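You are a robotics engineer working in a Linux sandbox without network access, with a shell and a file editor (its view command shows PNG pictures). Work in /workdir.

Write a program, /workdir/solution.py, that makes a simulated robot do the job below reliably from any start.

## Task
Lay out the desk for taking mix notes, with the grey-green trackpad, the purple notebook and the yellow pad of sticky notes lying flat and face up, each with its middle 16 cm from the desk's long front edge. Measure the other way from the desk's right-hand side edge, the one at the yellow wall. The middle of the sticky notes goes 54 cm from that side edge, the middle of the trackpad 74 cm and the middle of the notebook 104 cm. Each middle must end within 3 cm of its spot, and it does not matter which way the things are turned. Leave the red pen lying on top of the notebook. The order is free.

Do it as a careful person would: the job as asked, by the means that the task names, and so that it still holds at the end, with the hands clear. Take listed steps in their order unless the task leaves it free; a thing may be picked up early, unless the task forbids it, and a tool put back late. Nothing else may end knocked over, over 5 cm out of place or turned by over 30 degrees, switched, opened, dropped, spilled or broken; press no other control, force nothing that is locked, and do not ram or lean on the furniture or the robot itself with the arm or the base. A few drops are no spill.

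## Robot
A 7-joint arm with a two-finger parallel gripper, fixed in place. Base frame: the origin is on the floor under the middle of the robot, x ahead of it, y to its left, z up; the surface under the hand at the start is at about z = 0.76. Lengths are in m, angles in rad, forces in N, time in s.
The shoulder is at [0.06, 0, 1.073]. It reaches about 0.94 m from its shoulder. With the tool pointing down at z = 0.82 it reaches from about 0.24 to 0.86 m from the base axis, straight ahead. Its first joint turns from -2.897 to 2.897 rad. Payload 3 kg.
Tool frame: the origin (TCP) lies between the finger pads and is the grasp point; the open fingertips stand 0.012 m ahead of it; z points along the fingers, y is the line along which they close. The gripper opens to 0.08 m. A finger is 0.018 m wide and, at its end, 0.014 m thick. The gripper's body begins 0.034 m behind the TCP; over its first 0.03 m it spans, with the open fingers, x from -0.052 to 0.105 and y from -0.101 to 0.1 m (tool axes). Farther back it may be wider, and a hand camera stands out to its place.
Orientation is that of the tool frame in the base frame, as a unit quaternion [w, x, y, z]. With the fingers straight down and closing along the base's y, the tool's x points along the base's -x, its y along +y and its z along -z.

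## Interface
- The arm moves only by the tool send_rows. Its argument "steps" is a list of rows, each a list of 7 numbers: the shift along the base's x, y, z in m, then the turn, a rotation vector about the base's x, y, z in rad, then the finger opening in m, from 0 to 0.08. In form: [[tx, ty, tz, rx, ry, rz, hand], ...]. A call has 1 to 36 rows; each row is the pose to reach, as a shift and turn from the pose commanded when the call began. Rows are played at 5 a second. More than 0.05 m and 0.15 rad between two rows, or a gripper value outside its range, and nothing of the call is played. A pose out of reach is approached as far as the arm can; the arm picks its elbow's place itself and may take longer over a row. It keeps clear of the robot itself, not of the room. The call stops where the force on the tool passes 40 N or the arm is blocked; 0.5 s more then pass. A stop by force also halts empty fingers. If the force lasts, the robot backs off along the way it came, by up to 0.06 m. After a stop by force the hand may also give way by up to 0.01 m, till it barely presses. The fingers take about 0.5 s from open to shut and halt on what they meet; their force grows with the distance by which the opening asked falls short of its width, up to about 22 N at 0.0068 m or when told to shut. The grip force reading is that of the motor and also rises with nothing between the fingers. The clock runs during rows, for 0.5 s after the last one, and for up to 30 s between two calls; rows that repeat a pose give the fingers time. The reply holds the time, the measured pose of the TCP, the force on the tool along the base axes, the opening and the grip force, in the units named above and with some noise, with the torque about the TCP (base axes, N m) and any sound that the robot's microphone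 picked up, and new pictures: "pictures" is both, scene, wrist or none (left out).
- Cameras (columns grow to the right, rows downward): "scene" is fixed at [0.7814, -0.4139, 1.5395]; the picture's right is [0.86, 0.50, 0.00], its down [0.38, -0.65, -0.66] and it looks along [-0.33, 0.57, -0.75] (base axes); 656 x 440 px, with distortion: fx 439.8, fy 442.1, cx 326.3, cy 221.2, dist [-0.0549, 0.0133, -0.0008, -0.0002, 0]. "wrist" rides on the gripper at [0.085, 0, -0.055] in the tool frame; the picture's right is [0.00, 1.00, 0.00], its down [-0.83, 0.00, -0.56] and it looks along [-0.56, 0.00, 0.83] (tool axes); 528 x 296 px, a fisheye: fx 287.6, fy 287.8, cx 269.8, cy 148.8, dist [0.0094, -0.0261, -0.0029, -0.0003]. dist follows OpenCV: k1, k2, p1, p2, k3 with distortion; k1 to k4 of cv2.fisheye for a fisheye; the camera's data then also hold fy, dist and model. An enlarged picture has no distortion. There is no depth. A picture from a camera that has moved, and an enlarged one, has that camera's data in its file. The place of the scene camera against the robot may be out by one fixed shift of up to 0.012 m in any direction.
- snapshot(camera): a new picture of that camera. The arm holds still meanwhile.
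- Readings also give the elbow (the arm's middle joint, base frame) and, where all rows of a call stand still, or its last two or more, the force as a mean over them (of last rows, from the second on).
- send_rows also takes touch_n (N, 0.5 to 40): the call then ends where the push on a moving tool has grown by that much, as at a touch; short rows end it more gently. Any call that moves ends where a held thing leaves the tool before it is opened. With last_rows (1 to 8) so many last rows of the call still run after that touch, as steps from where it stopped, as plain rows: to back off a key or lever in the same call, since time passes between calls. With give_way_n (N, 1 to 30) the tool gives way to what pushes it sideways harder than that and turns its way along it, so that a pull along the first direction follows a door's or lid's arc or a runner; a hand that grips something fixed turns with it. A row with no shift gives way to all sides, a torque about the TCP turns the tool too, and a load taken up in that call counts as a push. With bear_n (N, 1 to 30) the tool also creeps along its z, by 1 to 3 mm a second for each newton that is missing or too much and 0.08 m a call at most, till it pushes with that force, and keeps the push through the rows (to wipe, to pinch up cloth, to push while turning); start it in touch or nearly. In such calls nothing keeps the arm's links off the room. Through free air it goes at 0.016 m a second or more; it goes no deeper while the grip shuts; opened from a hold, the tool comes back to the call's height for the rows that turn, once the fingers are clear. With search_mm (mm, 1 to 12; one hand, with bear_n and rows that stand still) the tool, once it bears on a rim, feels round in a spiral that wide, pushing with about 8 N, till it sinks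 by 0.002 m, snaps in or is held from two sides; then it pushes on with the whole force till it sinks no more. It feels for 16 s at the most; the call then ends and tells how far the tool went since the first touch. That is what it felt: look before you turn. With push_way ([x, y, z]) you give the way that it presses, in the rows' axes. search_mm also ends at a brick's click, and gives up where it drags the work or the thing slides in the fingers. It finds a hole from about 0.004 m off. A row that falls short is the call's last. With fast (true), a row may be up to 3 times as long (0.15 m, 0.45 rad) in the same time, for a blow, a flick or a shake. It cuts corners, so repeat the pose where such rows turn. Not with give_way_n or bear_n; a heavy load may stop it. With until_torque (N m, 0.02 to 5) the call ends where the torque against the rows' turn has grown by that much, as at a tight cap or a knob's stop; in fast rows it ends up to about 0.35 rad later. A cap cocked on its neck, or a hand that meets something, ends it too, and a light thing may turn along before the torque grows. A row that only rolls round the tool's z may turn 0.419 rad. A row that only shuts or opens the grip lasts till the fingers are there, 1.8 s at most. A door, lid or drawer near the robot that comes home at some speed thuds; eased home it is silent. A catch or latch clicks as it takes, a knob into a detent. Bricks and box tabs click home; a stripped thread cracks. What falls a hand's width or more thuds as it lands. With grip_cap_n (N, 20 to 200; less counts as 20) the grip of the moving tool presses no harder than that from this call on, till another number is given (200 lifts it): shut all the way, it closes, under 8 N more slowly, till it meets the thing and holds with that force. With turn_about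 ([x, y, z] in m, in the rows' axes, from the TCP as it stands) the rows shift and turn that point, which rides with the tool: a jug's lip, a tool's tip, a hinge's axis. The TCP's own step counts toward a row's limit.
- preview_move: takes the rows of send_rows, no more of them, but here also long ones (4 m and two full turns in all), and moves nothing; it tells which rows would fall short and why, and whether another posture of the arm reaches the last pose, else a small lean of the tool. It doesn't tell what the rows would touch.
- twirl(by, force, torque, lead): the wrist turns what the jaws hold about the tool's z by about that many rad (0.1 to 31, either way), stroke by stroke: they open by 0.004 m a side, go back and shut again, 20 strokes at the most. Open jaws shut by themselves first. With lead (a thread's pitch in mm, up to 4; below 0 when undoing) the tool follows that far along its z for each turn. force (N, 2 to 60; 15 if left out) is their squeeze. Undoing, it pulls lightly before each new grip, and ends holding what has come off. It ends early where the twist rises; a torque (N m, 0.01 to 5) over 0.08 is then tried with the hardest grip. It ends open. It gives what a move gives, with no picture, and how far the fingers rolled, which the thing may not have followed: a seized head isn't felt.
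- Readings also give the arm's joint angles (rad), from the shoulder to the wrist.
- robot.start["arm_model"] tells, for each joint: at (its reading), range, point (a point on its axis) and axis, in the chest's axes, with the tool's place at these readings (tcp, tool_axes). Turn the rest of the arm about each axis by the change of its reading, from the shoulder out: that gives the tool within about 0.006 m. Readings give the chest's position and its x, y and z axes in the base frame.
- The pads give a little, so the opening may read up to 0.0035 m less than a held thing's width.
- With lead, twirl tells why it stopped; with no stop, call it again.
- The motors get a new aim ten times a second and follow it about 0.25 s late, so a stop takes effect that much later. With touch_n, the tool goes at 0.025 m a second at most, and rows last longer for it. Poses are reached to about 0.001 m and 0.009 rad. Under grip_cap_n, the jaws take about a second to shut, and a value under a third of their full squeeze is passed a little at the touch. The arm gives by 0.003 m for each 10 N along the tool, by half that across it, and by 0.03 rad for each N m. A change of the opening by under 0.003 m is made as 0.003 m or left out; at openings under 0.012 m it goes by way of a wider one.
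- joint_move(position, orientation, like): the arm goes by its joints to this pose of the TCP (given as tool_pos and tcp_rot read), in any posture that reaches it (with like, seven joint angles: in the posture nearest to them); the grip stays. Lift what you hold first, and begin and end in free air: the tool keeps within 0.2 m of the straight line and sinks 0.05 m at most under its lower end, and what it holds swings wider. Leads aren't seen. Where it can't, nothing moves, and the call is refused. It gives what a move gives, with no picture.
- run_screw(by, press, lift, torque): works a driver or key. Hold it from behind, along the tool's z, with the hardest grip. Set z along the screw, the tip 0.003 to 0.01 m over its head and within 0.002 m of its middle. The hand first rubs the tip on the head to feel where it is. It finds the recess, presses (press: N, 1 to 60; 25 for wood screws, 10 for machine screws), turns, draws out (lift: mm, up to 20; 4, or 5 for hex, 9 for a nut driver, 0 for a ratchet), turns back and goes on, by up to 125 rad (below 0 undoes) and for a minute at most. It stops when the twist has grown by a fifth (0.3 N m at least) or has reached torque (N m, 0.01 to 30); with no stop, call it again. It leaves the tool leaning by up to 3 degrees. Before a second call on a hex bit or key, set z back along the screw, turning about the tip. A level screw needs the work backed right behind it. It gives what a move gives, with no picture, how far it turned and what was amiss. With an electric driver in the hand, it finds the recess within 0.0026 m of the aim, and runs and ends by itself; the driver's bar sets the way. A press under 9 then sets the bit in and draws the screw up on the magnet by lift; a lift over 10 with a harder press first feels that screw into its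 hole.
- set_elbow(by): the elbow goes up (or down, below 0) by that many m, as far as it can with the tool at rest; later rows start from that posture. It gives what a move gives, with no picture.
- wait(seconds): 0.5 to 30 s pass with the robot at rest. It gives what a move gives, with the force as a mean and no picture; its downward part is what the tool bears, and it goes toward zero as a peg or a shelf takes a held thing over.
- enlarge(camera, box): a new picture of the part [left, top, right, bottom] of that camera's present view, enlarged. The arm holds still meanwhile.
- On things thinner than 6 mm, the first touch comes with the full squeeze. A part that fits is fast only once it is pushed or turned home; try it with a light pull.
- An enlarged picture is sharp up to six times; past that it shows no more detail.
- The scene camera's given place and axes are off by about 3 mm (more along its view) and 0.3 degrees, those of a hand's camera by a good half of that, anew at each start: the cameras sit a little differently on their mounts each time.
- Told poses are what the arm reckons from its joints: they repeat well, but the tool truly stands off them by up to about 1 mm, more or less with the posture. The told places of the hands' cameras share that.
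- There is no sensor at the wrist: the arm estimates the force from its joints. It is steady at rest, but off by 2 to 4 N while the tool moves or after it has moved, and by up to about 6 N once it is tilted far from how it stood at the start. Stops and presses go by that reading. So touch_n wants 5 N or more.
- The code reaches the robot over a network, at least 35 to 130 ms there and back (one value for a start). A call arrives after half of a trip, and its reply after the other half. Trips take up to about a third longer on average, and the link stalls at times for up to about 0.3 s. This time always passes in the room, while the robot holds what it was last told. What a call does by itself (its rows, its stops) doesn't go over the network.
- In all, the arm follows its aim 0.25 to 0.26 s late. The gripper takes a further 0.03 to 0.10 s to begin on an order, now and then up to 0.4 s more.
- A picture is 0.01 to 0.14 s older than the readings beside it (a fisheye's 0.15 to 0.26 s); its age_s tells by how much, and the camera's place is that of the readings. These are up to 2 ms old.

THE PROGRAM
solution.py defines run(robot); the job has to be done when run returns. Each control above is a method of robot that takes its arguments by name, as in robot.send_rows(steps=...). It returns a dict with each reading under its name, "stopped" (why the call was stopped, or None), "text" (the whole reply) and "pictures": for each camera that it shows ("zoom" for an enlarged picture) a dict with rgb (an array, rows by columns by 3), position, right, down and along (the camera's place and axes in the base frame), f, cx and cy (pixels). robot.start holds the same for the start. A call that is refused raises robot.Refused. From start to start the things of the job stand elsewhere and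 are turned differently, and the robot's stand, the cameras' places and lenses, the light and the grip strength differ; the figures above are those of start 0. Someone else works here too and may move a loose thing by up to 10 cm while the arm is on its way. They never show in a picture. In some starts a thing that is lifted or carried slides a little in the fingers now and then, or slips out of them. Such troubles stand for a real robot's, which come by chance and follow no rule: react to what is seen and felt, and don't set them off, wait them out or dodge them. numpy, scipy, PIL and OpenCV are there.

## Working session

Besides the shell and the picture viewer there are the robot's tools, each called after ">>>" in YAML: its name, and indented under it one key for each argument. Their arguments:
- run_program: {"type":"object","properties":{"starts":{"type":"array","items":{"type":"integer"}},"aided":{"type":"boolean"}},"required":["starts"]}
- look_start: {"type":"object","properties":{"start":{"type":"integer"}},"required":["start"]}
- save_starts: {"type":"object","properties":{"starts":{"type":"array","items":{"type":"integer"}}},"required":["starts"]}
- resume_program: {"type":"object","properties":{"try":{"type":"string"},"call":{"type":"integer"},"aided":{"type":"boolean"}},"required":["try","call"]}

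Start 0 reads:
clock: 0.0
tool_pos: [0.4265, 0.3274, 0.963]
tcp_rot: [0.0, 0.0, 1.0, 0.0]
wrist_force: [0.0, 0.0, 0.0]
ft_torque: [0.0, 0.0, 0.0]
grip_width: 0.0801
finger_force: 0.0
joint angles: [0.698, -0.014, 0.031, 2.391, 0.0, 0.764, 0.728]
elbow: [0.1183, 0.0519, 1.3901]
chest position: [0.0002, -0.0, 1.0731]
chest axes: [[1.0, -0.0002, 0.0], [0.0002, 1.0, 0.0], [0.0, 0.0, 1.0]]
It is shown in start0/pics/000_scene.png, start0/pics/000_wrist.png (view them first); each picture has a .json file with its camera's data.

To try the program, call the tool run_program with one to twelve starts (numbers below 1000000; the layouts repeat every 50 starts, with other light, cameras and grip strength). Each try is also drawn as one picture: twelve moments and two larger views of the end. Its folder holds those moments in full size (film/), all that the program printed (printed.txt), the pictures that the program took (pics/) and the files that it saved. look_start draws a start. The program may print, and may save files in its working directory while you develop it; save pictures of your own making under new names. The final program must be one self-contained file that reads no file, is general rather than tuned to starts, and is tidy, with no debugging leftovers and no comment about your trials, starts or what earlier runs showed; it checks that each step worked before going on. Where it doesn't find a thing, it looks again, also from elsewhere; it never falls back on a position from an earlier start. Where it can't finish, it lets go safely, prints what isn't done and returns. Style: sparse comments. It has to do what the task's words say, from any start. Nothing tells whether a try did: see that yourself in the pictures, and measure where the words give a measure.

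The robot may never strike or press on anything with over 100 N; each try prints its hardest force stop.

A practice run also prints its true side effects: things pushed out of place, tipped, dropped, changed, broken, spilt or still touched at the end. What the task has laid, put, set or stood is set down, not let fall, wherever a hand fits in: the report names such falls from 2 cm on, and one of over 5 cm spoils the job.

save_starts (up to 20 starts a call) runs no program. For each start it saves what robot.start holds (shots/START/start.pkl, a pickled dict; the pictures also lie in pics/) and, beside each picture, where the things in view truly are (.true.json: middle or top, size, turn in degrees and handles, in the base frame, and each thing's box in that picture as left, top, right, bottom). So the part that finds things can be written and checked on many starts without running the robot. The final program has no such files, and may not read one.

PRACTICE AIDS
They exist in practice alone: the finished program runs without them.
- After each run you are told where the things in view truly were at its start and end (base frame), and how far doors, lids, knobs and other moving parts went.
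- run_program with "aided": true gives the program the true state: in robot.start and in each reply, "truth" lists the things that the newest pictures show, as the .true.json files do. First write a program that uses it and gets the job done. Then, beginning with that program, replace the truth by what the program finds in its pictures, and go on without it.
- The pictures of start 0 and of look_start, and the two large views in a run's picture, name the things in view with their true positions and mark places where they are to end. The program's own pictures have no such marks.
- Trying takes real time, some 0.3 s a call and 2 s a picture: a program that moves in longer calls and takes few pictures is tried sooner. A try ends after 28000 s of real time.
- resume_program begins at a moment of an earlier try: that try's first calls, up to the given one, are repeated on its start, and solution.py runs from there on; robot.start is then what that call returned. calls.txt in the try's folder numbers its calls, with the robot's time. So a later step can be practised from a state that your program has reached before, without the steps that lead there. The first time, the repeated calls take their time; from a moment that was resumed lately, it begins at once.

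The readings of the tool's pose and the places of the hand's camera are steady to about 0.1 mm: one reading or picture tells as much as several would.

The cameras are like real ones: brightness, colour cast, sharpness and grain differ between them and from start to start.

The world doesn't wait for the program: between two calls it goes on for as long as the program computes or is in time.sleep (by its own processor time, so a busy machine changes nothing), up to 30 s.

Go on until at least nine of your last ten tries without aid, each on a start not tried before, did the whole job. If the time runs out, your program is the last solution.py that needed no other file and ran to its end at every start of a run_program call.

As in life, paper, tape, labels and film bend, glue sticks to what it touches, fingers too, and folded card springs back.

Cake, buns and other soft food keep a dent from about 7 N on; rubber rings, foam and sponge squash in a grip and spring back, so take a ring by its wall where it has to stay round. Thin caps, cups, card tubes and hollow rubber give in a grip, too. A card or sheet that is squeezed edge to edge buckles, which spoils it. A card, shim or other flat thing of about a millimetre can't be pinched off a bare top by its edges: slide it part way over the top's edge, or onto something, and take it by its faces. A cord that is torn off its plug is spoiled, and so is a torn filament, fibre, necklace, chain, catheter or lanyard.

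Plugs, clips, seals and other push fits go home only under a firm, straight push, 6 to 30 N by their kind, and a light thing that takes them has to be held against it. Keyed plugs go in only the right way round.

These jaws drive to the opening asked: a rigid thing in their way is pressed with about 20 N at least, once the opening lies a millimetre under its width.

```bash
cd /workdir && ls -laR . | head -50 && cat start0/pics/*.json; nproc; python3 -V; pip list 2>/dev/null
```

```text
.:
total 16
drwxr-xr-x  4 agent agent 4096 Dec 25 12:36 .
drwxr-xr-x 22 root  root  4096 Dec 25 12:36 ..
drwxr-xr-x  2 agent agent 4096 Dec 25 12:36 pics
drwxr-xr-x  3 agent agent 4096 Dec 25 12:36 start0

./pics:
total 8
drwxr-xr-x 2 agent agent 4096 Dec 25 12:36 .
drwxr-xr-x 4 agent agent 4096 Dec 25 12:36 ..

./start0:
total 12
drwxr-xr-x 3 agent agent 4096 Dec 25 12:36 .
drwxr-xr-x 4 agent agent 4096 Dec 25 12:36 ..
drwxr-xr-x 2 agent agent 4096 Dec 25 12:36 pics

./start0/pics:
total 672
drwxr-xr-x 2 agent agent   4096 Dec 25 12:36 .
drwxr-xr-x 3 agent agent   4096 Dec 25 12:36 ..
-rw-r--r-- 1 agent agent    278 Jan  1  1970 000_scene.json
-rw-r--r-- 1 agent agent 458796 Jan  1  1970 000_scene.png
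-rw-r--r-- 1 agent agent    269 Jan  1  1970 000_wrist.json
-rw-r--r-- 1 agent agent 206760 Jan  1  1970 000_wrist.png
{"position": [0.7814, -0.4139, 1.5395], "right": [0.8646, 0.5024, 0.0], "down": [0.3777, -0.6501, -0.6593], "along": [-0.3312, 0.5701, -0.7519], "f": 439.8, "cx": 326.3, "cy": 221.2, "fy": 442.1, "dist": [-0.0549, 0.0133, -0.0008, -0.0002, 0], "model": "radial", "age_s": 0.049}{"position": [0.3419, 0.3277, 1.0179], "right": [0.001, 1.0, 0.001], "down": [0.8271, -0.0014, 0.562], "along": [0.562, 0.0003, -0.8271], "f": 287.6, "cx": 269.8, "cy": 148.8, "fy": 287.8, "dist": [0.0094, -0.0261, -0.0029, -0.0003], "model": "fisheye", "age_s": 0.205}2
Python 3.13.15
```

View /workdir/start0/pics/000_scene.png

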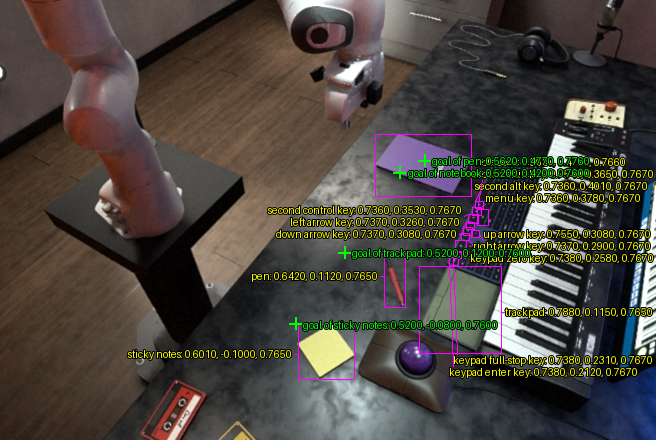

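View /workdir/start0/pics/000_wrist.png

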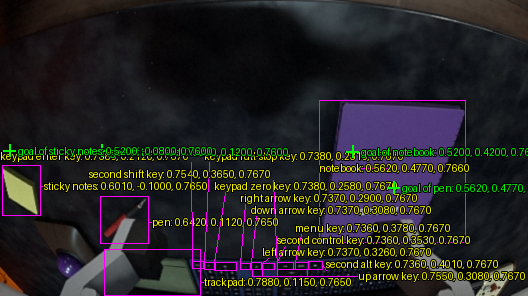

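>>> save_starts:
  starts: [0,1,2,3,4,5,6,7,8,9,10,11,12,13,14,15,16,17,18,19]

```text
shots/0: start.pkl, pics/000_scene.true.json, pics/000_wrist.true.json
shots/1: start.pkl, pics/000_scene.true.json, pics/000_wrist.true.json
shots/2: start.pkl, pics/000_scene.true.json, pics/000_wrist.true.json
shots/3: start.pkl, pics/000_scene.true.json, pics/000_wrist.true.json
shots/4: start.pkl, pics/000_scene.true.json, pics/000_wrist.true.json
shots/5: start.pkl, pics/000_scene.true.json, pics/000_wrist.true.json
shots/6: start.pkl, pics/000_scene.true.json, pics/000_wrist.true.json
shots/7: start.pkl, pics/000_scene.true.json, pics/000_wrist.true.json
shots/8: start.pkl, pics/000_scene.true.json, pics/000_wrist.true.json
shots/9: start.pkl, pics/000_scene.true.json, pics/000_wrist.true.json
shots/10: start.pkl, pics/000_scene.true.json, pics/000_wrist.true.json
shots/11: start.pkl, pics/000_scene.true.json, pics/000_wrist.true.json
shots/12: start.pkl, pics/000_scene.true.json, pics/000_wrist.true.json
shots/13: start.pkl, pics/000_scene.true.json, pics/000_wrist.true.json
shots/14: start.pkl, pics/000_scene.true.json, pics/000_wrist.true.json
shots/15: start.pkl, pics/000_scene.true.json, pics/000_wrist.true.json
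shots/16: start.pkl, pics/000_scene.true.json, pics/000_wrist.true.json
shots/17: start.pkl, pics/000_scene.true.json, pics/000_wrist.true.json
shots/18: start.pkl, pics/000_scene.true.json, pics/000_wrist.true.json
shots/19: start.pkl, pics/000_scene.true.json, pics/000_wrist.true.json
```

```bash
cd /workdir && ls -R shots/0 && python3 -c "
import pickle,json
s=pickle.load(open('shots/0/start.pkl','rb'))
for k,v in s.items():
    if k=='pictures':
        for c,p in v.items():
            print(c,{a:(b if a!='rgb' else b.shape) for a,b in p.items()})
    else: print(k,repr(v))
print(open('shots/0/pics/000_scene.true.json').read()[:6000])
"; python3 -c "import cv2,scipy,numpy;print(cv2.__version__,scipy.__version__,numpy.__version__)"; python3 -c "import matplotlib"; python3 -c "import torch"; python3 -c "import sklearn"
```

```text
shots/0:
pics
start.pkl

shots/0/pics:
000_scene.json
000_scene.png
000_scene.true.json
000_wrist.json
000_wrist.png
000_wrist.true.json
stopped None
text 'clock: 0.0\ntool_pos: [0.4265, 0.3274, 0.963]\ntcp_rot: [0.0, 0.0, 1.0, 0.0]\nwrist_force: [0.0, 0.0, 0.0]\nft_torque: [0.0, 0.0, 0.0]\ngrip_width: 0.0801\nfinger_force: 0.0\njoint angles: [0.698, -0.014, 0.031, 2.391, 0.0, 0.764, 0.728]\nelbow: [0.1183, 0.0519, 1.3901]\nchest position: [0.0002, -0.0, 1.0731]\nchest axes: [[1.0, -0.0002, 0.0], [0.0002, 1.0, 0.0], [0.0, 0.0, 1.0]]'
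clock 0.0
tool_pos [0.4265, 0.3274, 0.963]
tcp_rot [0.0, 0.0, 1.0, 0.0]
wrist_force [0.0, 0.0, 0.0]
ft_torque [0.0, 0.0, 0.0]
grip_width 0.0801
finger_force 0.0
joint angles [0.698, -0.014, 0.031, 2.391, 0.0, 0.764, 0.728]
elbow [0.1183, 0.0519, 1.3901]
chest position [0.0002, -0.0, 1.0731]
chest axes [[1.0, -0.0002, 0.0], [0.0002, 1.0, 0.0], [0.0, 0.0, 1.0]]
scene {'position': array([ 0.7814, -0.4139,  1.5395]), 'right': array([0.8646, 0.5024, 0.    ]), 'down': array([ 0.3777, -0.6501, -0.6593]), 'along': array([-0.3312,  0.5701, -0.7519]), 'f': 439.8, 'cx': 326.3, 'cy': 221.2, 'fy': 442.1, 'dist': array([-0.0549,  0.0133, -0.0008, -0.0002,  0.    ]), 'model': 'radial', 'age_s': 0.049, 'rgb': (440, 656, 3)}
wrist {'position': array([0.3419, 0.3277, 1.0179]), 'right': array([0.001, 1.   , 0.001]), 'down': array([ 0.8271, -0.0014,  0.562 ]), 'along': array([ 5.620e-01,  3.000e-04, -8.271e-01]), 'f': 287.6, 'cx': 269.8, 'cy': 148.8, 'fy': 287.8, 'dist': array([ 0.0094, -0.0261, -0.0029, -0.0003]), 'model': 'fisheye', 'age_s': 0.205, 'rgb': (296, 528, 3)}
arm_model {'at': [0.69813, -0.01361, 0.03089, 2.39075, 0.0, 0.76463, 0.72833], 'range': [[-2.86234, 2.86234], [-1.72788, 1.72788], [-2.86234, 2.86234], [0.10472, 3.03687], [-2.86234, 2.86234], [-0.57596, 3.12414], [-3.64774, 2.07694]], 'point': [[0.06, 0.0, 0.0], [0.06, 0.0, 0.0], [0.0567, -0.0028, 0.316], [0.1182, 0.0522, 0.3171], [0.3609, 0.2688, 0.097], [0.3609, 0.2688, 0.097], [0.4266, 0.3274, -0.01]], 'axis': [[0.0, 0.0, 1.0], [-0.6427, 0.7661, 0.0], [-0.0104, -0.0087, 0.9999], [-0.6662, 0.7458, -0.0004], [0.5164, 0.4608, -0.7218], [-0.6661, 0.7459, -0.0004], [0.0, -0.0005, -1.0]], 'slides': [False, False, False, False, False, False, False], 'tcp': [0.4266, 0.3273, -0.11], 'tool_axes': [[-1.0, -0.0007, 0.0], [-0.0007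, 1.0, -0.0005], [0.0, -0.0005, -1.0]]}
{"time_s": 0.0, "things": [{"name": "trackpad", "centre": [0.788, 0.115, 0.765], "size": [0.16, 0.115, 0.01], "yaw": -90.0, "tilt": 0, "foot_top_z": [0.76, 0.77], "box": [419, 266, 501, 353]}, {"name": "desk front", "top": [0.52, 0.37, 0.76], "size": [1.04, 0.28], "yaw": -90.0}, {"name": "notebook", "centre": [0.562, 0.477, 0.766], "size": [0.155, 0.21, 0.013], "yaw": -90.0, "tilt": 0, "foot_top_z": [0.76, 0.773], "box": [375, 134, 471, 196]}, {"name": "pen", "centre": [0.642, 0.112, 0.765], "size": [0.142, 0.012, 0.01], "yaw": 131.0, "tilt": 0, "foot_top_z": [0.76, 0.77], "box": [384, 250, 405, 307]}, {"name": "sticky notes", "centre": [0.601, -0.1, 0.765], "size": [0.076, 0.076, 0.01], "yaw": 154.0, "tilt": 0, "foot_top_z": [0.76, 0.77], "box": [298, 324, 354, 379]}, {"name": "left arrow key", "centre": [0.737, 0.326, 0.767], "handles": [[0.737, 0.326, 0.768]], "moves": "slides", "axis": [0.04, 0.0, -1.0], "now": -0.0, "shut_open": [0.0, 0.001], "box": [466, 222, 474, 229]}, {"name": "second control key", "centre": [0.736, 0.353, 0.767], "handles": [[0.736, 0.353, 0.768]], "moves": "slides", "axis": [0.04, 0.0, -1.0], "now": -0.0, "shut_open": [0.0, 0.001], "box": [468, 214, 478, 223]}, {"name": "down arrow key", "centre": [0.737, 0.308, 0.767], "handles": [[0.737, 0.308, 0.768]], "moves": "slides", "axis": [0.04, 0.0, -1.0], "now": -0.0, "shut_open": [0.0, 0.001], "box": [463, 227, 472, 235]}, {"name": "right arrow key", "centre": [0.737, 0.29, 0.767], "handles": [[0.737, 0.29, 0.768]], "moves": "slides", "axis": [0.04, 0.0, -1.0], "now": -0.0, "shut_open": [0.0, 0.001], "box": [461, 233, 469, 240]}, {"name": "menu key", "centre": [0.736, 0.378, 0.767], "handles": [[0.736, 0.378, 0.768]], "moves": "slides", "axis": [0.04, 0.0, -1.0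], "now": -0.0, "shut_open": [0.0, 0.001], "box": [472, 207, 481, 215]}, {"name": "second alt key", "centre": [0.736, 0.401, 0.767], "handles": [[0.736, 0.401, 0.768]], "moves": "slides", "axis": [0.04, 0.0, -1.0], "now": -0.0, "shut_open": [0.0, 0.001], "box": [475, 201, 483, 208]}, {"name": "keypad zero key", "centre": [0.738, 0.258, 0.767], "handles": [[0.738, 0.258, 0.768]], "moves": "slides", "axis": [0.04, 0.0, -1.0], "now": -0.0, "shut_open": [0.0, 0.001], "box": [455, 240, 466, 252]}, {"name": "keypad full-stop key", "centre": [0.738, 0.231, 0.767], "handles": [[0.738, 0.231, 0.768]], "moves": "slides", "axis": [0.04, 0.0, -1.0], "now": -0.0, "shut_open": [0.0, 0.001], "box": [453, 251, 461, 258]}, {"name": "up arrow key", "centre": [0.755, 0.308, 0.767], "handles": [[0.755, 0.308, 0.769]], "moves": "slides", "axis": [0.04, 0.0, -1.0], "now": -0.0, "shut_open": [0.0, 0.001], "box": [471, 230, 479, 237]}, {"name": "second shift key", "centre": [0.754, 0.365, 0.767], "handles": [[0.754, 0.365, 0.769]], "moves": "slides", "axis": [0.04, 0.0, -1.0], "now": -0.0, "shut_open": [0.0, 0.001], "box": [477, 209, 488, 225]}, {"name": "keypad enter key", "centre": [0.738, 0.212, 0.767], "handles": [[0.738, 0.212, 0.768]], "moves": "slides", "axis": [0.04, 0.0, -1.0], "now": -0.0, "shut_open": [0.0, 0.001], "box": [449, 257, 458, 265]}]}
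4.12.0 1.16.1 2.3.5Traceback (most recent call last):
  File "<string>", line 1, in <module>
    import matplotlib
ModuleNotFoundError: No module named 'matplotlib'
Traceback (most recent call last):
  File "<string>", line 1, in <module>
    import torch
ModuleNotFoundError: No module named 'torch'
Traceback (most recent call last):
  File "<string>", line 1, in <module>
    import sklearn
ModuleNotFoundError: No module named 'sklearn'
```

```bash
cd /workdir && cat > summ.py <<'E'
import pickle,json,sys,os,glob
import numpy as np, cv2
ss=sorted(int(os.path.basename(d)) for d in glob.glob('shots/*'))
for s in ss:
    st=pickle.load(open(f'shots/{s}/start.pkl','rb'))
    t={}
    for c in('wrist','scene'):
        for th in json.load(open(f'shots/{s}/pics/000_{c}.true.json'))['things']:
            if 'key' not in th['name']: t[th['name']]=th
    print(s,'tool',st['tool_pos'],'cam',st['pictures']['scene']['position'],'chest',st['chest position'])
    for k,v in t.items():
        print('   ',k,v.get('centre',v.get('top')),v.get('size'),v.get('yaw'),v.get('tilt'),v.get('box'))
E
python3 summ.py
python3 -c "
import pickle,numpy as np,cv2
for b in range(5):
    ims=[pickle.load(open(f'shots/{s}/start.pkl','rb'))['pictures']['scene']['rgb'] for s in range(b*4,b*4+4)]
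    im=np.vstack([np.hstack(ims[:2]),np.hstack(ims[2:])])
    cv2.imwrite(f'/tmp/m{b}.png',im[...,::-1])
"
```

```text
0 tool [0.4265, 0.3274, 0.963] cam [ 0.7814 -0.4139  1.5395] chest [0.0002, -0.0, 1.0731]
    trackpad [0.788, 0.115, 0.765] [0.16, 0.115, 0.01] -90.0 0 [419, 266, 501, 353]
    desk front [0.52, 0.37, 0.76] [1.04, 0.28] -90.0 None None
    notebook [0.562, 0.477, 0.766] [0.155, 0.21, 0.013] -90.0 0 [375, 134, 471, 196]
    pen [0.642, 0.112, 0.765] [0.142, 0.012, 0.01] 131.0 0 [384, 250, 405, 307]
    sticky notes [0.601, -0.1, 0.765] [0.076, 0.076, 0.01] 154.0 0 [298, 324, 354, 379]
1 tool [0.5155, -0.0684, 1.0215] cam [0.1423 1.054  1.5704] chest [-0.0002, 0.0, 1.0729]
    trackpad [0.788, 0.115, 0.765] [0.16, 0.115, 0.01] -90.0 0 [223, 121, 271, 155]
    desk front [0.52, 0.37, 0.76] [1.04, 0.28] -90.0 None None
    notebook [0.596, 0.434, 0.766] [0.155, 0.21, 0.013] -90.0 0 [210, 185, 296, 240]
    pen [0.518, 0.021, 0.765] [0.142, 0.012, 0.01] 95.0 0 [321, 127, 332, 150]
    sticky notes [0.597, -0.059, 0.765] [0.076, 0.076, 0.01] 117.0 0 [303, 114, 325, 130]
    menu click button [0.71, -0.079, 0.776] None None None [280, 105, 301, 118]
    main click button [0.707, -0.017, 0.776] None None None [269, 113, 297, 126]
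    trackball ball [0.753, -0.045, 0.795] [0.055, 0.055, 0.055] -90.0 0 [267, 102, 281, 114]
    trackball [0.748, -0.048, 0.776] [0.122, 0.161, 0.031] -88.0 0 [252, 103, 301, 128]
    cassette [0.56, -0.34, 0.766] [0.1, 0.064, 0.012] -102.0 0 [334, 80, 359, 96]
    trackpad click plate [0.786, 0.115, 0.768] None None None [224, 122, 269, 153]
    backup drive [0.7, -0.375, 0.765] [0.07, 0.1, 0.01] -82.0 0 [306, 73, 331, 85]
2 tool [0.4125, 0.2555, 0.9879] cam [1.0102 1.0421 1.4846] chest [0.0002, 0.0001, 1.073]
    trackpad [0.838, 0.065, 0.765] [0.16, 0.115, 0.01] -90.0 0 [122, 211, 187, 261]
    desk front [0.57, 0.32, 0.76] [1.04, 0.28] -90.0 None None
    notebook [0.625, 0.624, 0.766] [0.155, 0.21, 0.013] -90.0 0 [301, 301, 445, 415]
    pen [0.679, 0.309, 0.765] [0.142, 0.012, 0.01] 147.0 0 [229, 264, 294, 270]
    sticky notes [0.653, -0.191, 0.765] [0.076, 0.076, 0.01] 17.0 0 [166, 155, 204, 177]
3 tool [0.4746, 0.1014, 0.9945] cam [0.7632 1.1602 1.5697] chest [-0.0, -0.0003, 1.0732]
    trackpad [0.788, 0.165, 0.765] [0.16, 0.115, 0.01] -90.0 0 [183, 174, 228, 215]
    desk front [0.52, 0.42, 0.76] [1.04, 0.28] -90.0 None None
    notebook [0.561, 0.658, 0.766] [0.155, 0.21, 0.013] -90.0 0 [279, 264, 384, 342]
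    pen [0.528, 0.386, 0.765] [0.142, 0.012, 0.01] -120.0 0 [302, 205, 313, 240]
    sticky notes [0.61, -0.08, 0.765] [0.076, 0.076, 0.01] -90.0 0 [234, 131, 260, 148]
    main click button [0.707, 0.033, 0.776] None None None [211, 153, 239, 170]
    menu click button [0.71, -0.029, 0.776] None None None [214, 144, 235, 154]
    trackball ball [0.753, 0.005, 0.795] [0.055, 0.055, 0.055] -90.0 0 [199, 145, 217, 161]
    trackball [0.748, 0.002, 0.776] [0.122, 0.161, 0.031] -88.0 0 [185, 149, 239, 176]
    trackpad click plate [0.786, 0.165, 0.768] None None None [185, 174, 228, 212]
4 tool [0.5066, 0.1556, 0.967] cam [0.6139 1.1673 1.4988] chest [0.0001, 0.0, 1.0731]
    trackpad [0.678, 0.243, 0.765] [0.16, 0.115, 0.01] -90.0 0 [250, 172, 290, 208]
    desk front [0.57, 0.37, 0.76] [1.04, 0.28] -90.0 None None
    notebook [0.602, 0.555, 0.766] [0.155, 0.21, 0.013] -90.0 0 [259, 237, 348, 294]
    pen [0.545, 0.403, 0.765] [0.142, 0.012, 0.01] -51.0 0 [300, 209, 337, 234]
    sticky notes [0.651, -0.064, 0.765] [0.076, 0.076, 0.01] 20.0 0 [262, 128, 290, 145]
    trackpad click plate [0.676, 0.243, 0.768] None None None [253, 172, 289, 206]
    main click button [0.757, -0.017, 0.776] None None None [233, 135, 258, 149]
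5 tool [0.3738, -0.1208, 1.0223] cam [0.0045 0.9667 1.5565] chest [0.0, 0.0001, 1.073]
    trackpad [0.788, 0.115, 0.765] [0.16, 0.115, 0.01] -90.0 0 [249, 118, 302, 152]
    desk front [0.52, 0.37, 0.76] [1.04, 0.28] -90.0 None None
    notebook [0.501, 0.674, 0.766] [0.155, 0.21, 0.013] -90.0 0 [170, 242, 275, 328]
    pen [0.628, 0.152, 0.765] [0.142, 0.012, 0.01] 169.0 0 [292, 146, 321, 165]
    sticky notes [0.6, -0.066, 0.765] [0.076, 0.076, 0.01] 31.0 0 [337, 120, 358, 136]
    cassette [0.56, -0.34, 0.766] [0.1, 0.064, 0.012] -102.0 0 [378, 91, 406, 108]
    menu click button [0.71, -0.079, 0.776] None None None [317, 107, 337, 123]
    main click button [0.707, -0.017, 0.776] None None None [302, 114, 330, 130]
    trackball ball [0.753, -0.045, 0.795] [0.055, 0.055, 0.055] -90.0 0 [302, 102, 317, 116]
6 tool [0.3657, -0.3187, 1.0453] cam [0.6844 0.6487 1.5308] chest [-0.0001, -0.0002, 1.073]
    trackpad [0.591, -0.395, 0.765] [0.16, 0.115, 0.01] -134.0 0 [269, 125, 330, 165]
    desk front [0.629, -0.177, 0.76] [1.04, 0.28] -135.0 None None
    notebook [0.839, -0.064, 0.766] [0.155, 0.21, 0.013] -135.0 0 [166, 197, 269, 273]
    pen [0.704, -0.255, 0.765] [0.142, 0.012, 0.01] 145.0 0 [245, 169, 289, 185]
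    sticky notes [0.369, -0.557, 0.765] [0.076, 0.076, 0.01] 134.0 0 [343, 101, 374, 119]
    trackpad click plate [0.59, -0.394, 0.768] None None None [271, 126, 328, 163]
    main click button [0.487, -0.583, 0.776] None None None [308, 98, 338, 114]
    menu click button [0.446, -0.629, 0.776] None None None [325, 91, 347, 108]
    trackball ball [0.501, -0.635, 0.795] [0.055, 0.055, 0.055] -135.0 0 [309, 85, 325, 99]
    trackball [0.495, -0.634, 0.776] [0.122, 0.161, 0.031] -133.0 0 [291, 87, 347, 116]
7 tool [0.479, 0.0774, 0.9639] cam [1.1007 0.9436 1.4523] chest [0.0002, 0.0, 1.0731]
    trackpad [0.738, 0.065, 0.765] [0.16, 0.115, 0.01] -90.0 0 [92, 246, 169, 296]
    desk front [0.47, 0.32, 0.76] [1.04, 0.28] -90.0 None None
    notebook [0.548, 0.564, 0.766] [0.155, 0.21, 0.013] -90.0 0 [299, 288, 436, 397]
    pen [0.493, 0.303, 0.765] [0.142, 0.012, 0.01] 51.0 0 [282, 245, 294, 286]
    sticky notes [0.553, -0.131, 0.765] [0.076, 0.076, 0.01] -166.0 0 [126, 194, 170, 219]
    main click button [0.657, -0.067, 0.776] None None None [108, 218, 145, 245]
    trackpad click plate [0.736, 0.065, 0.768] None None None [92, 247, 166, 294]
    trackball ball [0.703, -0.095, 0.795] [0.055, 0.055, 0.055] -90.0 0 [85, 214, 110, 234]
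8 tool [0.0578, 0.4953, 0.9514] cam [ 0.4524 -0.2997  1.5877] chest [0.0, 0.0001, 1.073]
    trackpad [0.688, 0.427, 0.765] [0.16, 0.115, 0.01] -45.0 0 [401, 202, 479, 262]
    desk front [0.318, 0.417, 0.76] [1.04, 0.28] -45.0 None None
    notebook [0.164, 0.75, 0.766] [0.155, 0.21, 0.013] -45.0 0 [216, 119, 299, 171]
    pen [0.342, 0.441, 0.765] [0.142, 0.012, 0.01] 105.0 0 [299, 200, 310, 241]
    sticky notes [0.706, 0.137, 0.765] [0.076, 0.076, 0.01] 123.0 0 [437, 313, 490, 360]
    space bar [0.394, 0.644, 0.767] None None None [314, 157, 347, 180]
9 tool [0.2019, 0.4638, 1.0261] cam [0.7274 0.9342 1.7536] chest [-0.0001, -0.0, 1.073]
    trackpad [0.738, 0.165, 0.765] [0.16, 0.115, 0.01] -90.0 0 [188, 191, 239, 242]
    desk front [0.47, 0.42, 0.76] [1.04, 0.28] -90.0 None None
    notebook [0.51, 0.758, 0.766] [0.155, 0.21, 0.013] -90.0 0 [321, 307, 422, 400]
    pen [0.402, 0.39, 0.765] [0.142, 0.012, 0.01] -30.0 0 [318, 225, 364, 230]
    sticky notes [0.548, -0.063, 0.765] [0.076, 0.076, 0.01] 6.0 0 [230, 137, 259, 160]
10 tool [0.2634, 0.3525, 0.9558] cam [ 0.5908 -0.4202  1.5472] chest [0.0, 0.0, 1.073]
    trackpad [0.838, 0.165, 0.765] [0.16, 0.115, 0.01] -90.0 0 [414, 250, 472, 307]
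    desk front [0.57, 0.42, 0.76] [1.04, 0.28] -90.0 None None
    notebook [0.598, 0.712, 0.766] [0.155, 0.21, 0.013] -90.0 0 [313, 127, 378, 157]
    pen [0.536, 0.487, 0.765] [0.142, 0.012, 0.01] -15.0 0 [301, 178, 347, 189]
    sticky notes [0.643, -0.022, 0.765] [0.076, 0.076, 0.01] -164.0 0 [338, 325, 384, 367]
11 tool [0.531, -0.0993, 1.0381] cam [-0.3333  0.5372  1.5352] chest [-0.0, -0.0, 1.0729]
    trackpad [0.637, 0.169, 0.765] [0.16, 0.115, 0.01] -89.0 0 [368, 182, 442, 218]
    desk front [0.52, 0.37, 0.76] [1.04, 0.28] -90.0 None None
    notebook [0.471, 0.793, 0.766] [0.155, 0.21, 0.013] -90.0 0 [95, 237, 181, 320]
    pen [0.433, 0.305, 0.765] [0.142, 0.012, 0.01] -167.0 0 [356, 241, 387, 283]
    sticky notes [0.445, -0.071, 0.765] [0.076, 0.076, 0.01] -54.0 0 [505, 222, 552, 255]
    menu click button [0.71, -0.079, 0.776] None None None [475, 157, 502, 183]
    main click button [0.707, -0.017, 0.776] None None None [447, 161, 481, 185]
    trackball ball [0.753, -0.045, 0.795] [0.055, 0.055, 0.055] -90.0 0 [459, 147, 480, 164]
    trackball [0.748, -0.048, 0.776] [0.122, 0.161, 0.031] -88.0 0 [439, 148, 501, 187]
    cassette [0.44, -0.33, 0.766] [0.1, 0.064, 0.012] -83.0 0 [603, 213, 635, 235]
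    trackpad click plate [0.635, 0.168, 0.768] None None None [370, 182, 441, 215]
    backup drive [0.7, -0.375, 0.765] [0.07, 0.1, 0.01] -82.0 0 [564, 154, 608, 179]
12 tool [0.5039, 0.1915, 1.044] cam [ 0.0139 -0.5897  1.5425] chest [-0.0, -0.0001, 1.073]
    trackpad [0.638, -0.405, 0.765] [0.16, 0.115, 0.01] -135.0 0 [419, 216, 493, 283]
    desk front [0.629, -0.035, 0.76] [1.04, 0.28] -135.0 None None
    notebook [0.687, -0.074, 0.766] [0.155, 0.21, 0.013] -135.0 0 [302, 142, 394, 191]
    pen [0.626, -0.169, 0.765] [0.142, 0.012, 0.01] -37.0 0 [331, 192, 391, 203]
    sticky notes [0.339, -0.453, 0.765] [0.076, 0.076, 0.01] -135.0 0 [364, 343, 415, 391]
13 tool [0.4086, 0.3823, 0.9631] cam [ 1.0939 -0.0018  1.5803] chest [-0.0001, -0.0, 1.073]
    trackpad [0.591, 0.179, 0.765] [0.16, 0.115, 0.01] -90.0 0 [300, 265, 397, 333]
    desk front [0.47, 0.32, 0.76] [1.04, 0.28] -90.0 None None
    notebook [0.415, 0.728, 0.766] [0.155, 0.21, 0.013] -90.0 0 [498, 147, 602, 222]
    pen [0.473, 0.048, 0.765] [0.142, 0.012, 0.01] -126.0 0 [237, 254, 300, 275]
    sticky notes [0.538, -0.079, 0.765] [0.076, 0.076, 0.01] 48.0 0 [180, 281, 237, 330]
    trackpad click plate [0.589, 0.179, 0.768] None None None [302, 266, 394, 327]
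    space bar [0.685, 0.426, 0.767] None None None [456, 295, 519, 319]
14 tool [0.3915, 0.3567, 1.0296] cam [ 0.6842 -0.2714  1.6667] chest [0.0001, -0.0001, 1.0731]
    trackpad [0.619, 0.209, 0.765] [0.16, 0.115, 0.01] -90.0 0 [389, 214, 463, 287]
    desk front [0.52, 0.37, 0.76] [1.04, 0.28] -90.0 None None
    notebook [0.469, 0.568, 0.766] [0.155, 0.21, 0.013] -90.0 0 [400, 99, 490, 166]
    pen [0.461, 0.233, 0.765] [0.142, 0.012, 0.01] 129.0 0 [374, 186, 382, 233]
    sticky notes [0.446, -0.126, 0.765] [0.076, 0.076, 0.01] 42.0 0 [265, 296, 299, 333]
    trackpad click plate [0.617, 0.209, 0.768] None None None [391, 215, 459, 284]
    space bar [0.735, 0.476, 0.767] None None None [504, 182, 528, 218]
15 tool [0.2193, 0.3646, 1.0482] cam [ 0.4803 -0.3529  1.6303] chest [0.0001, 0.0002, 1.073]
    trackpad [0.557, 0.217, 0.765] [0.16, 0.115, 0.01] -90.0 0 [384, 198, 438, 263]
    desk front [0.47, 0.37, 0.76] [1.04, 0.28] -90.0 None None
    notebook [0.466, 0.634, 0.766] [0.155, 0.21, 0.013] -90.0 0 [362, 86, 438, 134]
    pen [0.403, 0.158, 0.765] [0.142, 0.012, 0.01] 124.0 0 [335, 213, 357, 260]
    sticky notes [0.548, -0.05, 0.765] [0.076, 0.076, 0.01] 86.0 0 [367, 309, 411, 356]
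16 tool [0.4616, -0.1661, 1.0438] cam [-0.2822  0.7078  1.4638] chest [-0.0, 0.0, 1.073]
    trackpad [0.788, 0.165, 0.765] [0.16, 0.115, 0.01] -90.0 0 [318, 160, 379, 190]
    desk front [0.52, 0.42, 0.76] [1.04, 0.28] -90.0 None None
    notebook [0.554, 0.655, 0.766] [0.155, 0.21, 0.013] -90.0 0 [167, 227, 249, 301]
    pen [0.594, 0.164, 0.765] [0.142, 0.012, 0.01] 169.0 0 [370, 192, 387, 221]
    sticky notes [0.594, 0.026, 0.765] [0.076, 0.076, 0.01] -108.0 0 [404, 186, 436, 205]
    cassette [0.56, -0.29, 0.766] [0.1, 0.064, 0.012] -102.0 0 [492, 171, 531, 188]
    cassette lid [0.502, -0.472, 0.815] None None None [548, 153, 594, 172]
    menu click button [0.71, -0.029, 0.776] None None None [406, 160, 429, 180]
    backup drive [0.7, -0.325, 0.765] [0.07, 0.1, 0.01] -82.0 0 [472, 148, 509, 167]
    cassette player [0.512, -0.472, 0.787] [0.156, 0.25, 0.054] -90.0 0 [519, 140, 601, 194]
    main click button [0.707, 0.033, 0.776] None None None [383, 165, 414, 185]
    trackball ball [0.753, 0.005, 0.795] [0.055, 0.055, 0.055] -90.0 0 [390, 152, 407, 167]
17 tool [0.4468, 0.137, 0.9793] cam [0.1613 1.0788 1.5214] chest [0.0, -0.0, 1.0732]
    trackpad [0.838, 0.115, 0.765] [0.16, 0.115, 0.01] -90.0 0 [228, 129, 276, 160]
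    desk front [0.57, 0.37, 0.76] [1.04, 0.28] -90.0 None None
    notebook [0.569, 0.509, 0.766] [0.155, 0.21, 0.013] -90.0 0 [219, 209, 312, 270]
    pen [0.548, 0.168, 0.765] [0.142, 0.012, 0.01] -72.0 0 [317, 158, 322, 183]
    sticky notes [0.643, -0.094, 0.765] [0.076, 0.076, 0.01] -47.0 0 [311, 118, 336, 133]
    main click button [0.757, -0.017, 0.776] None None None [274, 120, 302, 134]
    menu click button [0.76, -0.079, 0.776] None None None [286, 113, 306, 125]
18 tool [0.4661, -0.1357, 0.9804] cam [ 0.9699 -0.6133  1.7525] chest [-0.0001, 0.0, 1.0729]
    trackpad [0.639, -0.476, 0.765] [0.16, 0.115, 0.01] -135.0 0 [207, 328, 290, 385]
    desk front [0.629, -0.106, 0.76] [1.04, 0.28] -135.0 None None
    notebook [0.941, 0.079, 0.766] [0.155, 0.21, 0.013] -135.0 0 [475, 214, 569, 304]
    pen [0.511, -0.301, 0.765] [0.142, 0.012, 0.01] 152.0 0 [253, 237, 274, 291]
    sticky notes [0.349, -0.493, 0.765] [0.076, 0.076, 0.01] -75.0 0 [123, 259, 173, 302]
19 tool [0.2609, 0.3517, 1.0297] cam [0.5039 1.248  1.4252] chest [0.0001, 0.0, 1.0732]
    trackpad [0.838, 0.115, 0.765] [0.16, 0.115, 0.01] -90.0 0 [207, 145, 251, 172]
    desk front [0.57, 0.37, 0.76] [1.04, 0.28] -90.0 None None
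    notebook [0.6, 0.639, 0.766] [0.155, 0.21, 0.013] -90.0 0 [233, 251, 333, 307]
    pen [0.63, 0.372, 0.765] [0.142, 0.012, 0.01] 110.0 0 [278, 192, 292, 221]
    sticky notes [0.645, -0.086, 0.765] [0.076, 0.076, 0.01] -58.0 0 [279, 124, 308, 140]
```

View /tmp/m0.png

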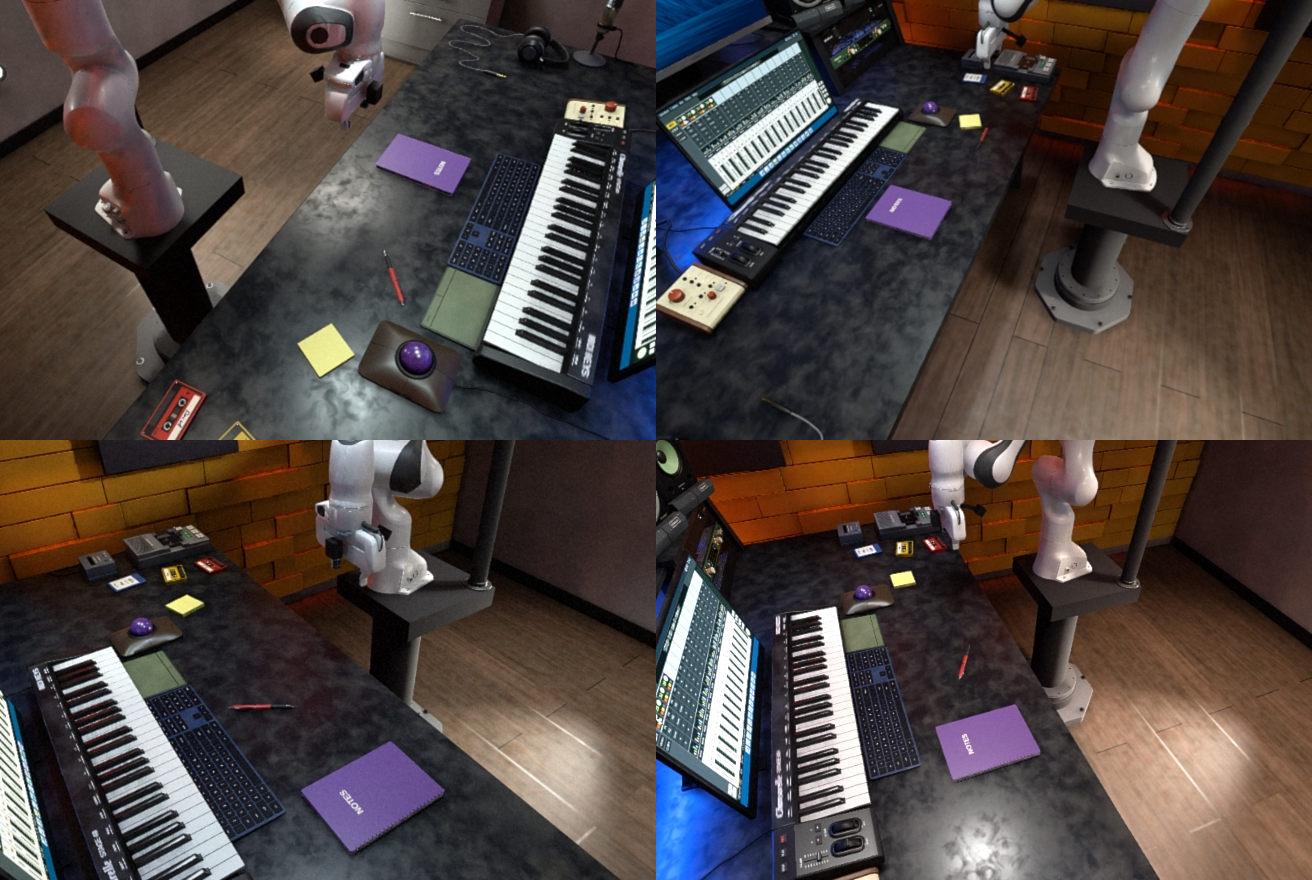

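View /tmp/m1.png

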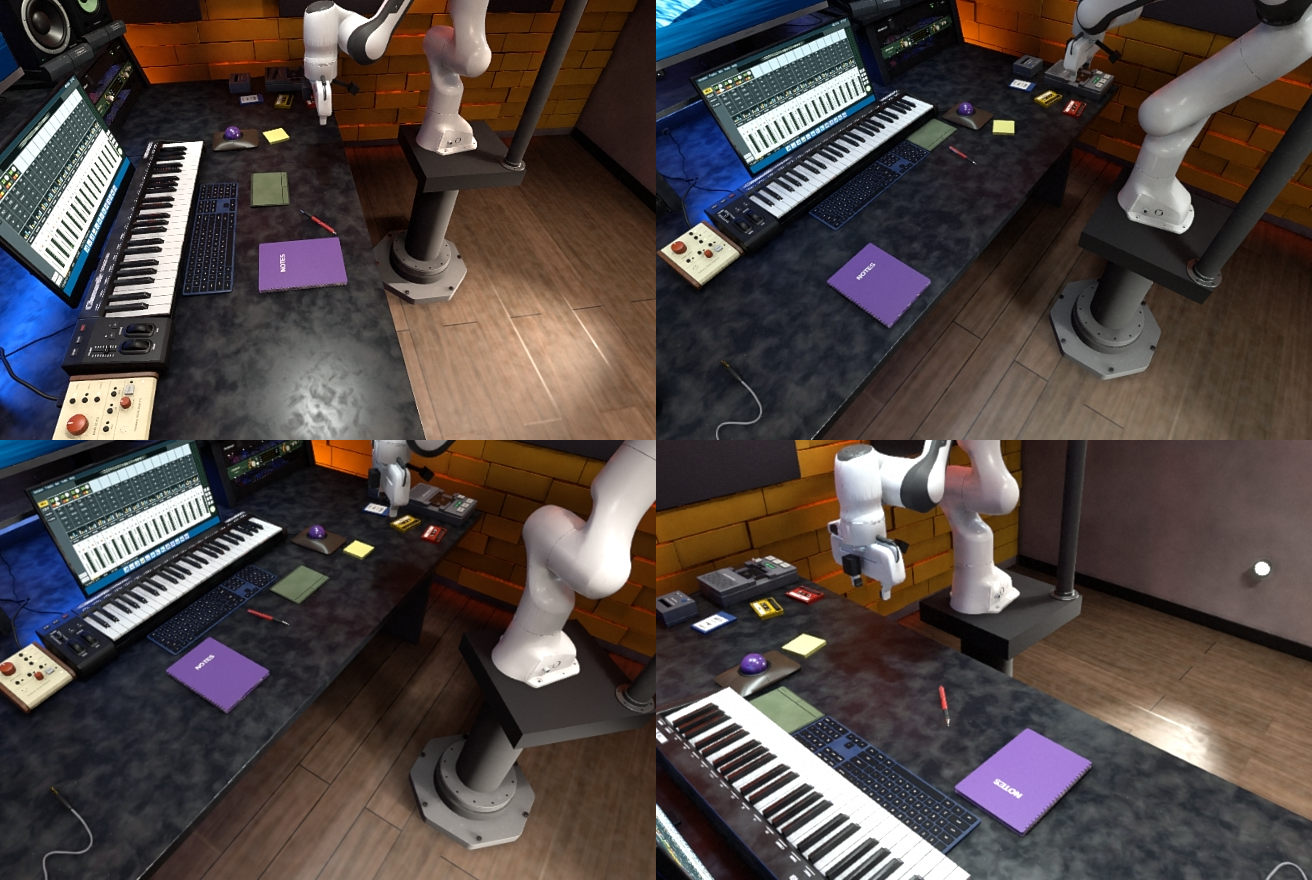

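View /tmp/m2.png

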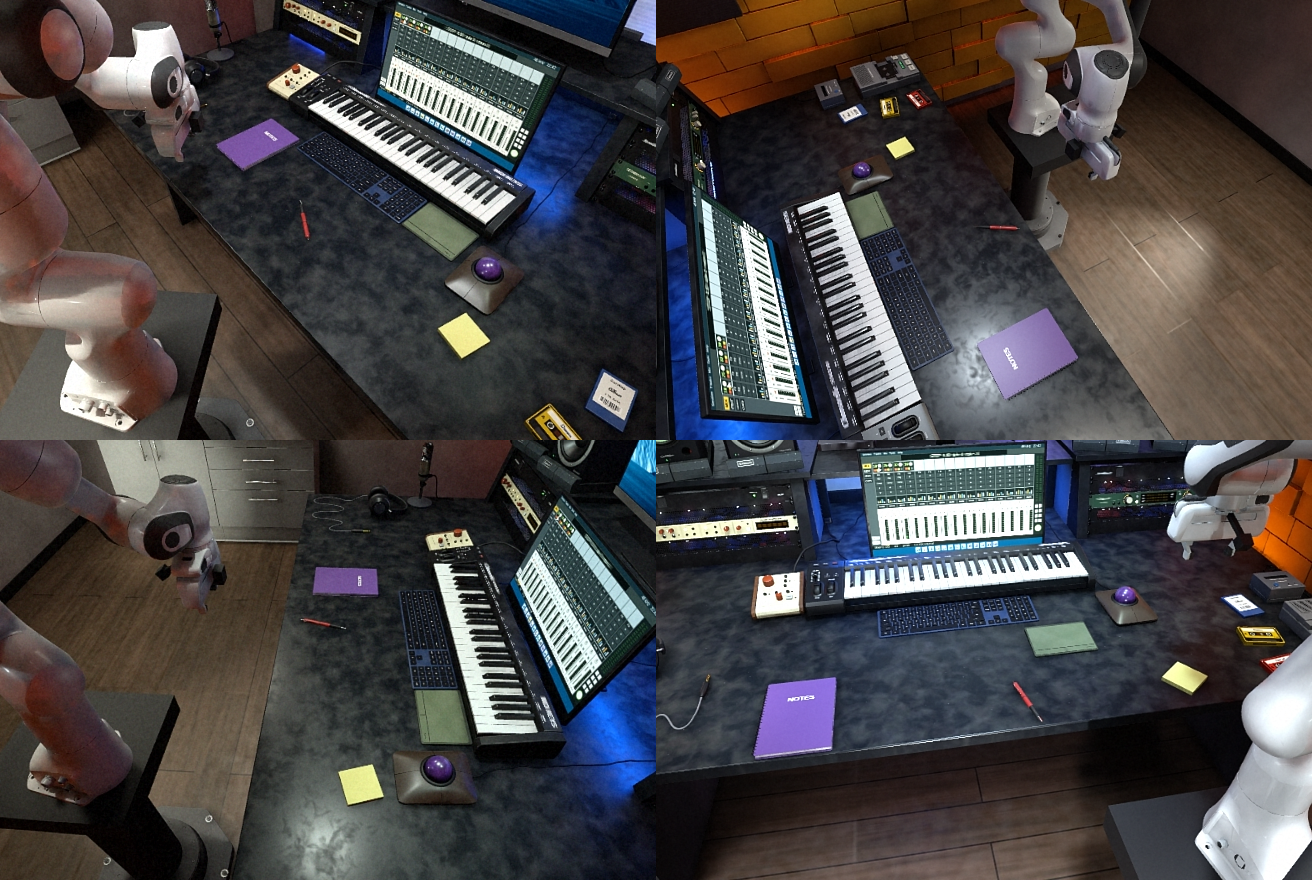

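View /tmp/m3.png

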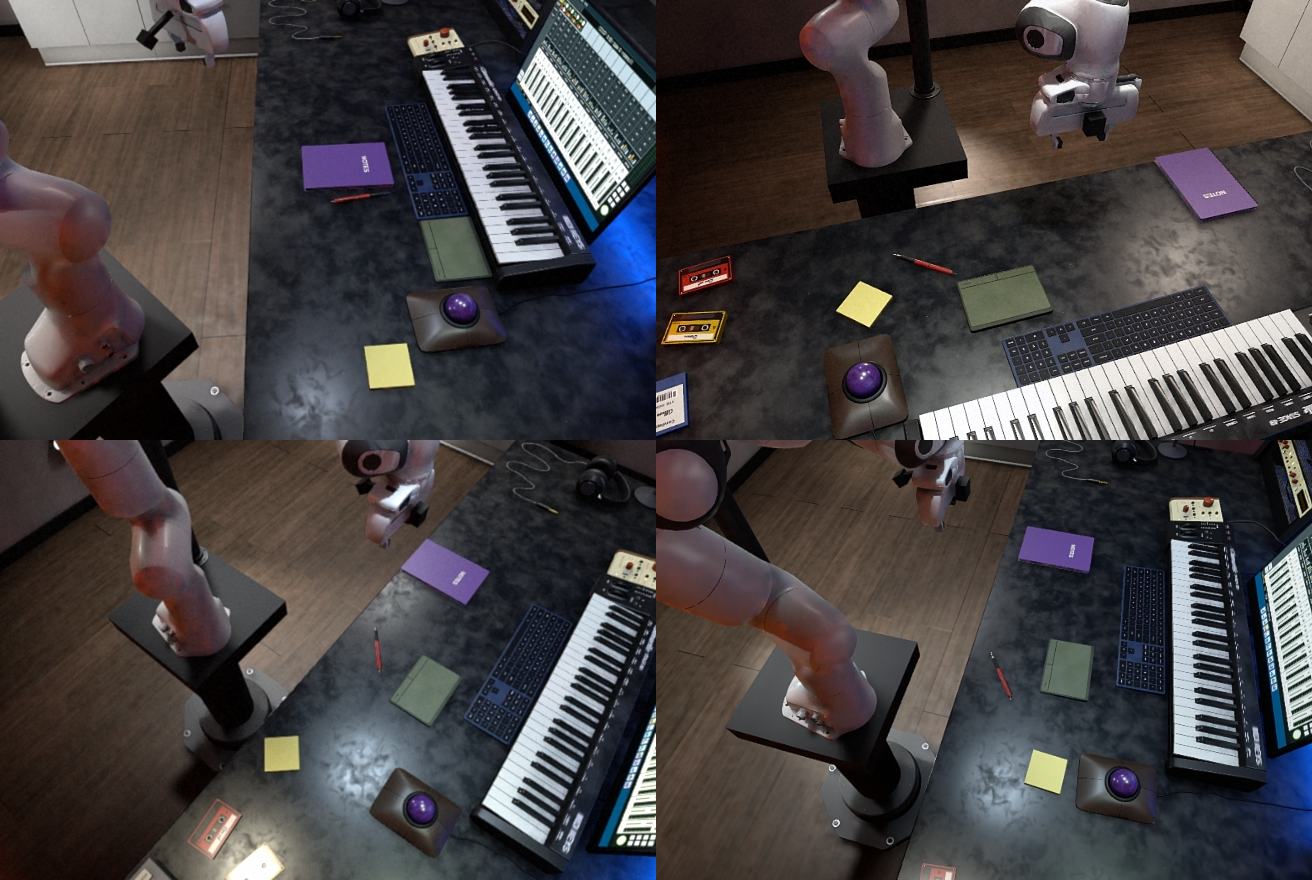

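>>> save_starts:
  starts: [20,21,22,23,24,25,26,27,28,29,30,31,32,33,34]

```text
shots/20: start.pkl, pics/000_scene.true.json, pics/000_wrist.true.json
shots/21: start.pkl, pics/000_scene.true.json, pics/000_wrist.true.json
shots/22: start.pkl, pics/000_scene.true.json, pics/000_wrist.true.json
shots/23: start.pkl, pics/000_scene.true.json, pics/000_wrist.true.json
shots/24: start.pkl, pics/000_scene.true.json, pics/000_wrist.true.json
shots/25: start.pkl, pics/000_scene.true.json, pics/000_wrist.true.json
shots/26: start.pkl, pics/000_scene.true.json, pics/000_wrist.true.json
shots/27: start.pkl, pics/000_scene.true.json, pics/000_wrist.true.json
shots/28: start.pkl, pics/000_scene.true.json, pics/000_wrist.true.json
shots/29: start.pkl, pics/000_scene.true.json, pics/000_wrist.true.json
shots/30: start.pkl, pics/000_scene.true.json, pics/000_wrist.true.json
shots/31: start.pkl, pics/000_scene.true.json, pics/000_wrist.true.json
shots/32: start.pkl, pics/000_scene.true.json, pics/000_wrist.true.json
shots/33: start.pkl, pics/000_scene.true.json, pics/000_wrist.true.json
shots/34: start.pkl, pics/000_scene.true.json, pics/000_wrist.true.json
```

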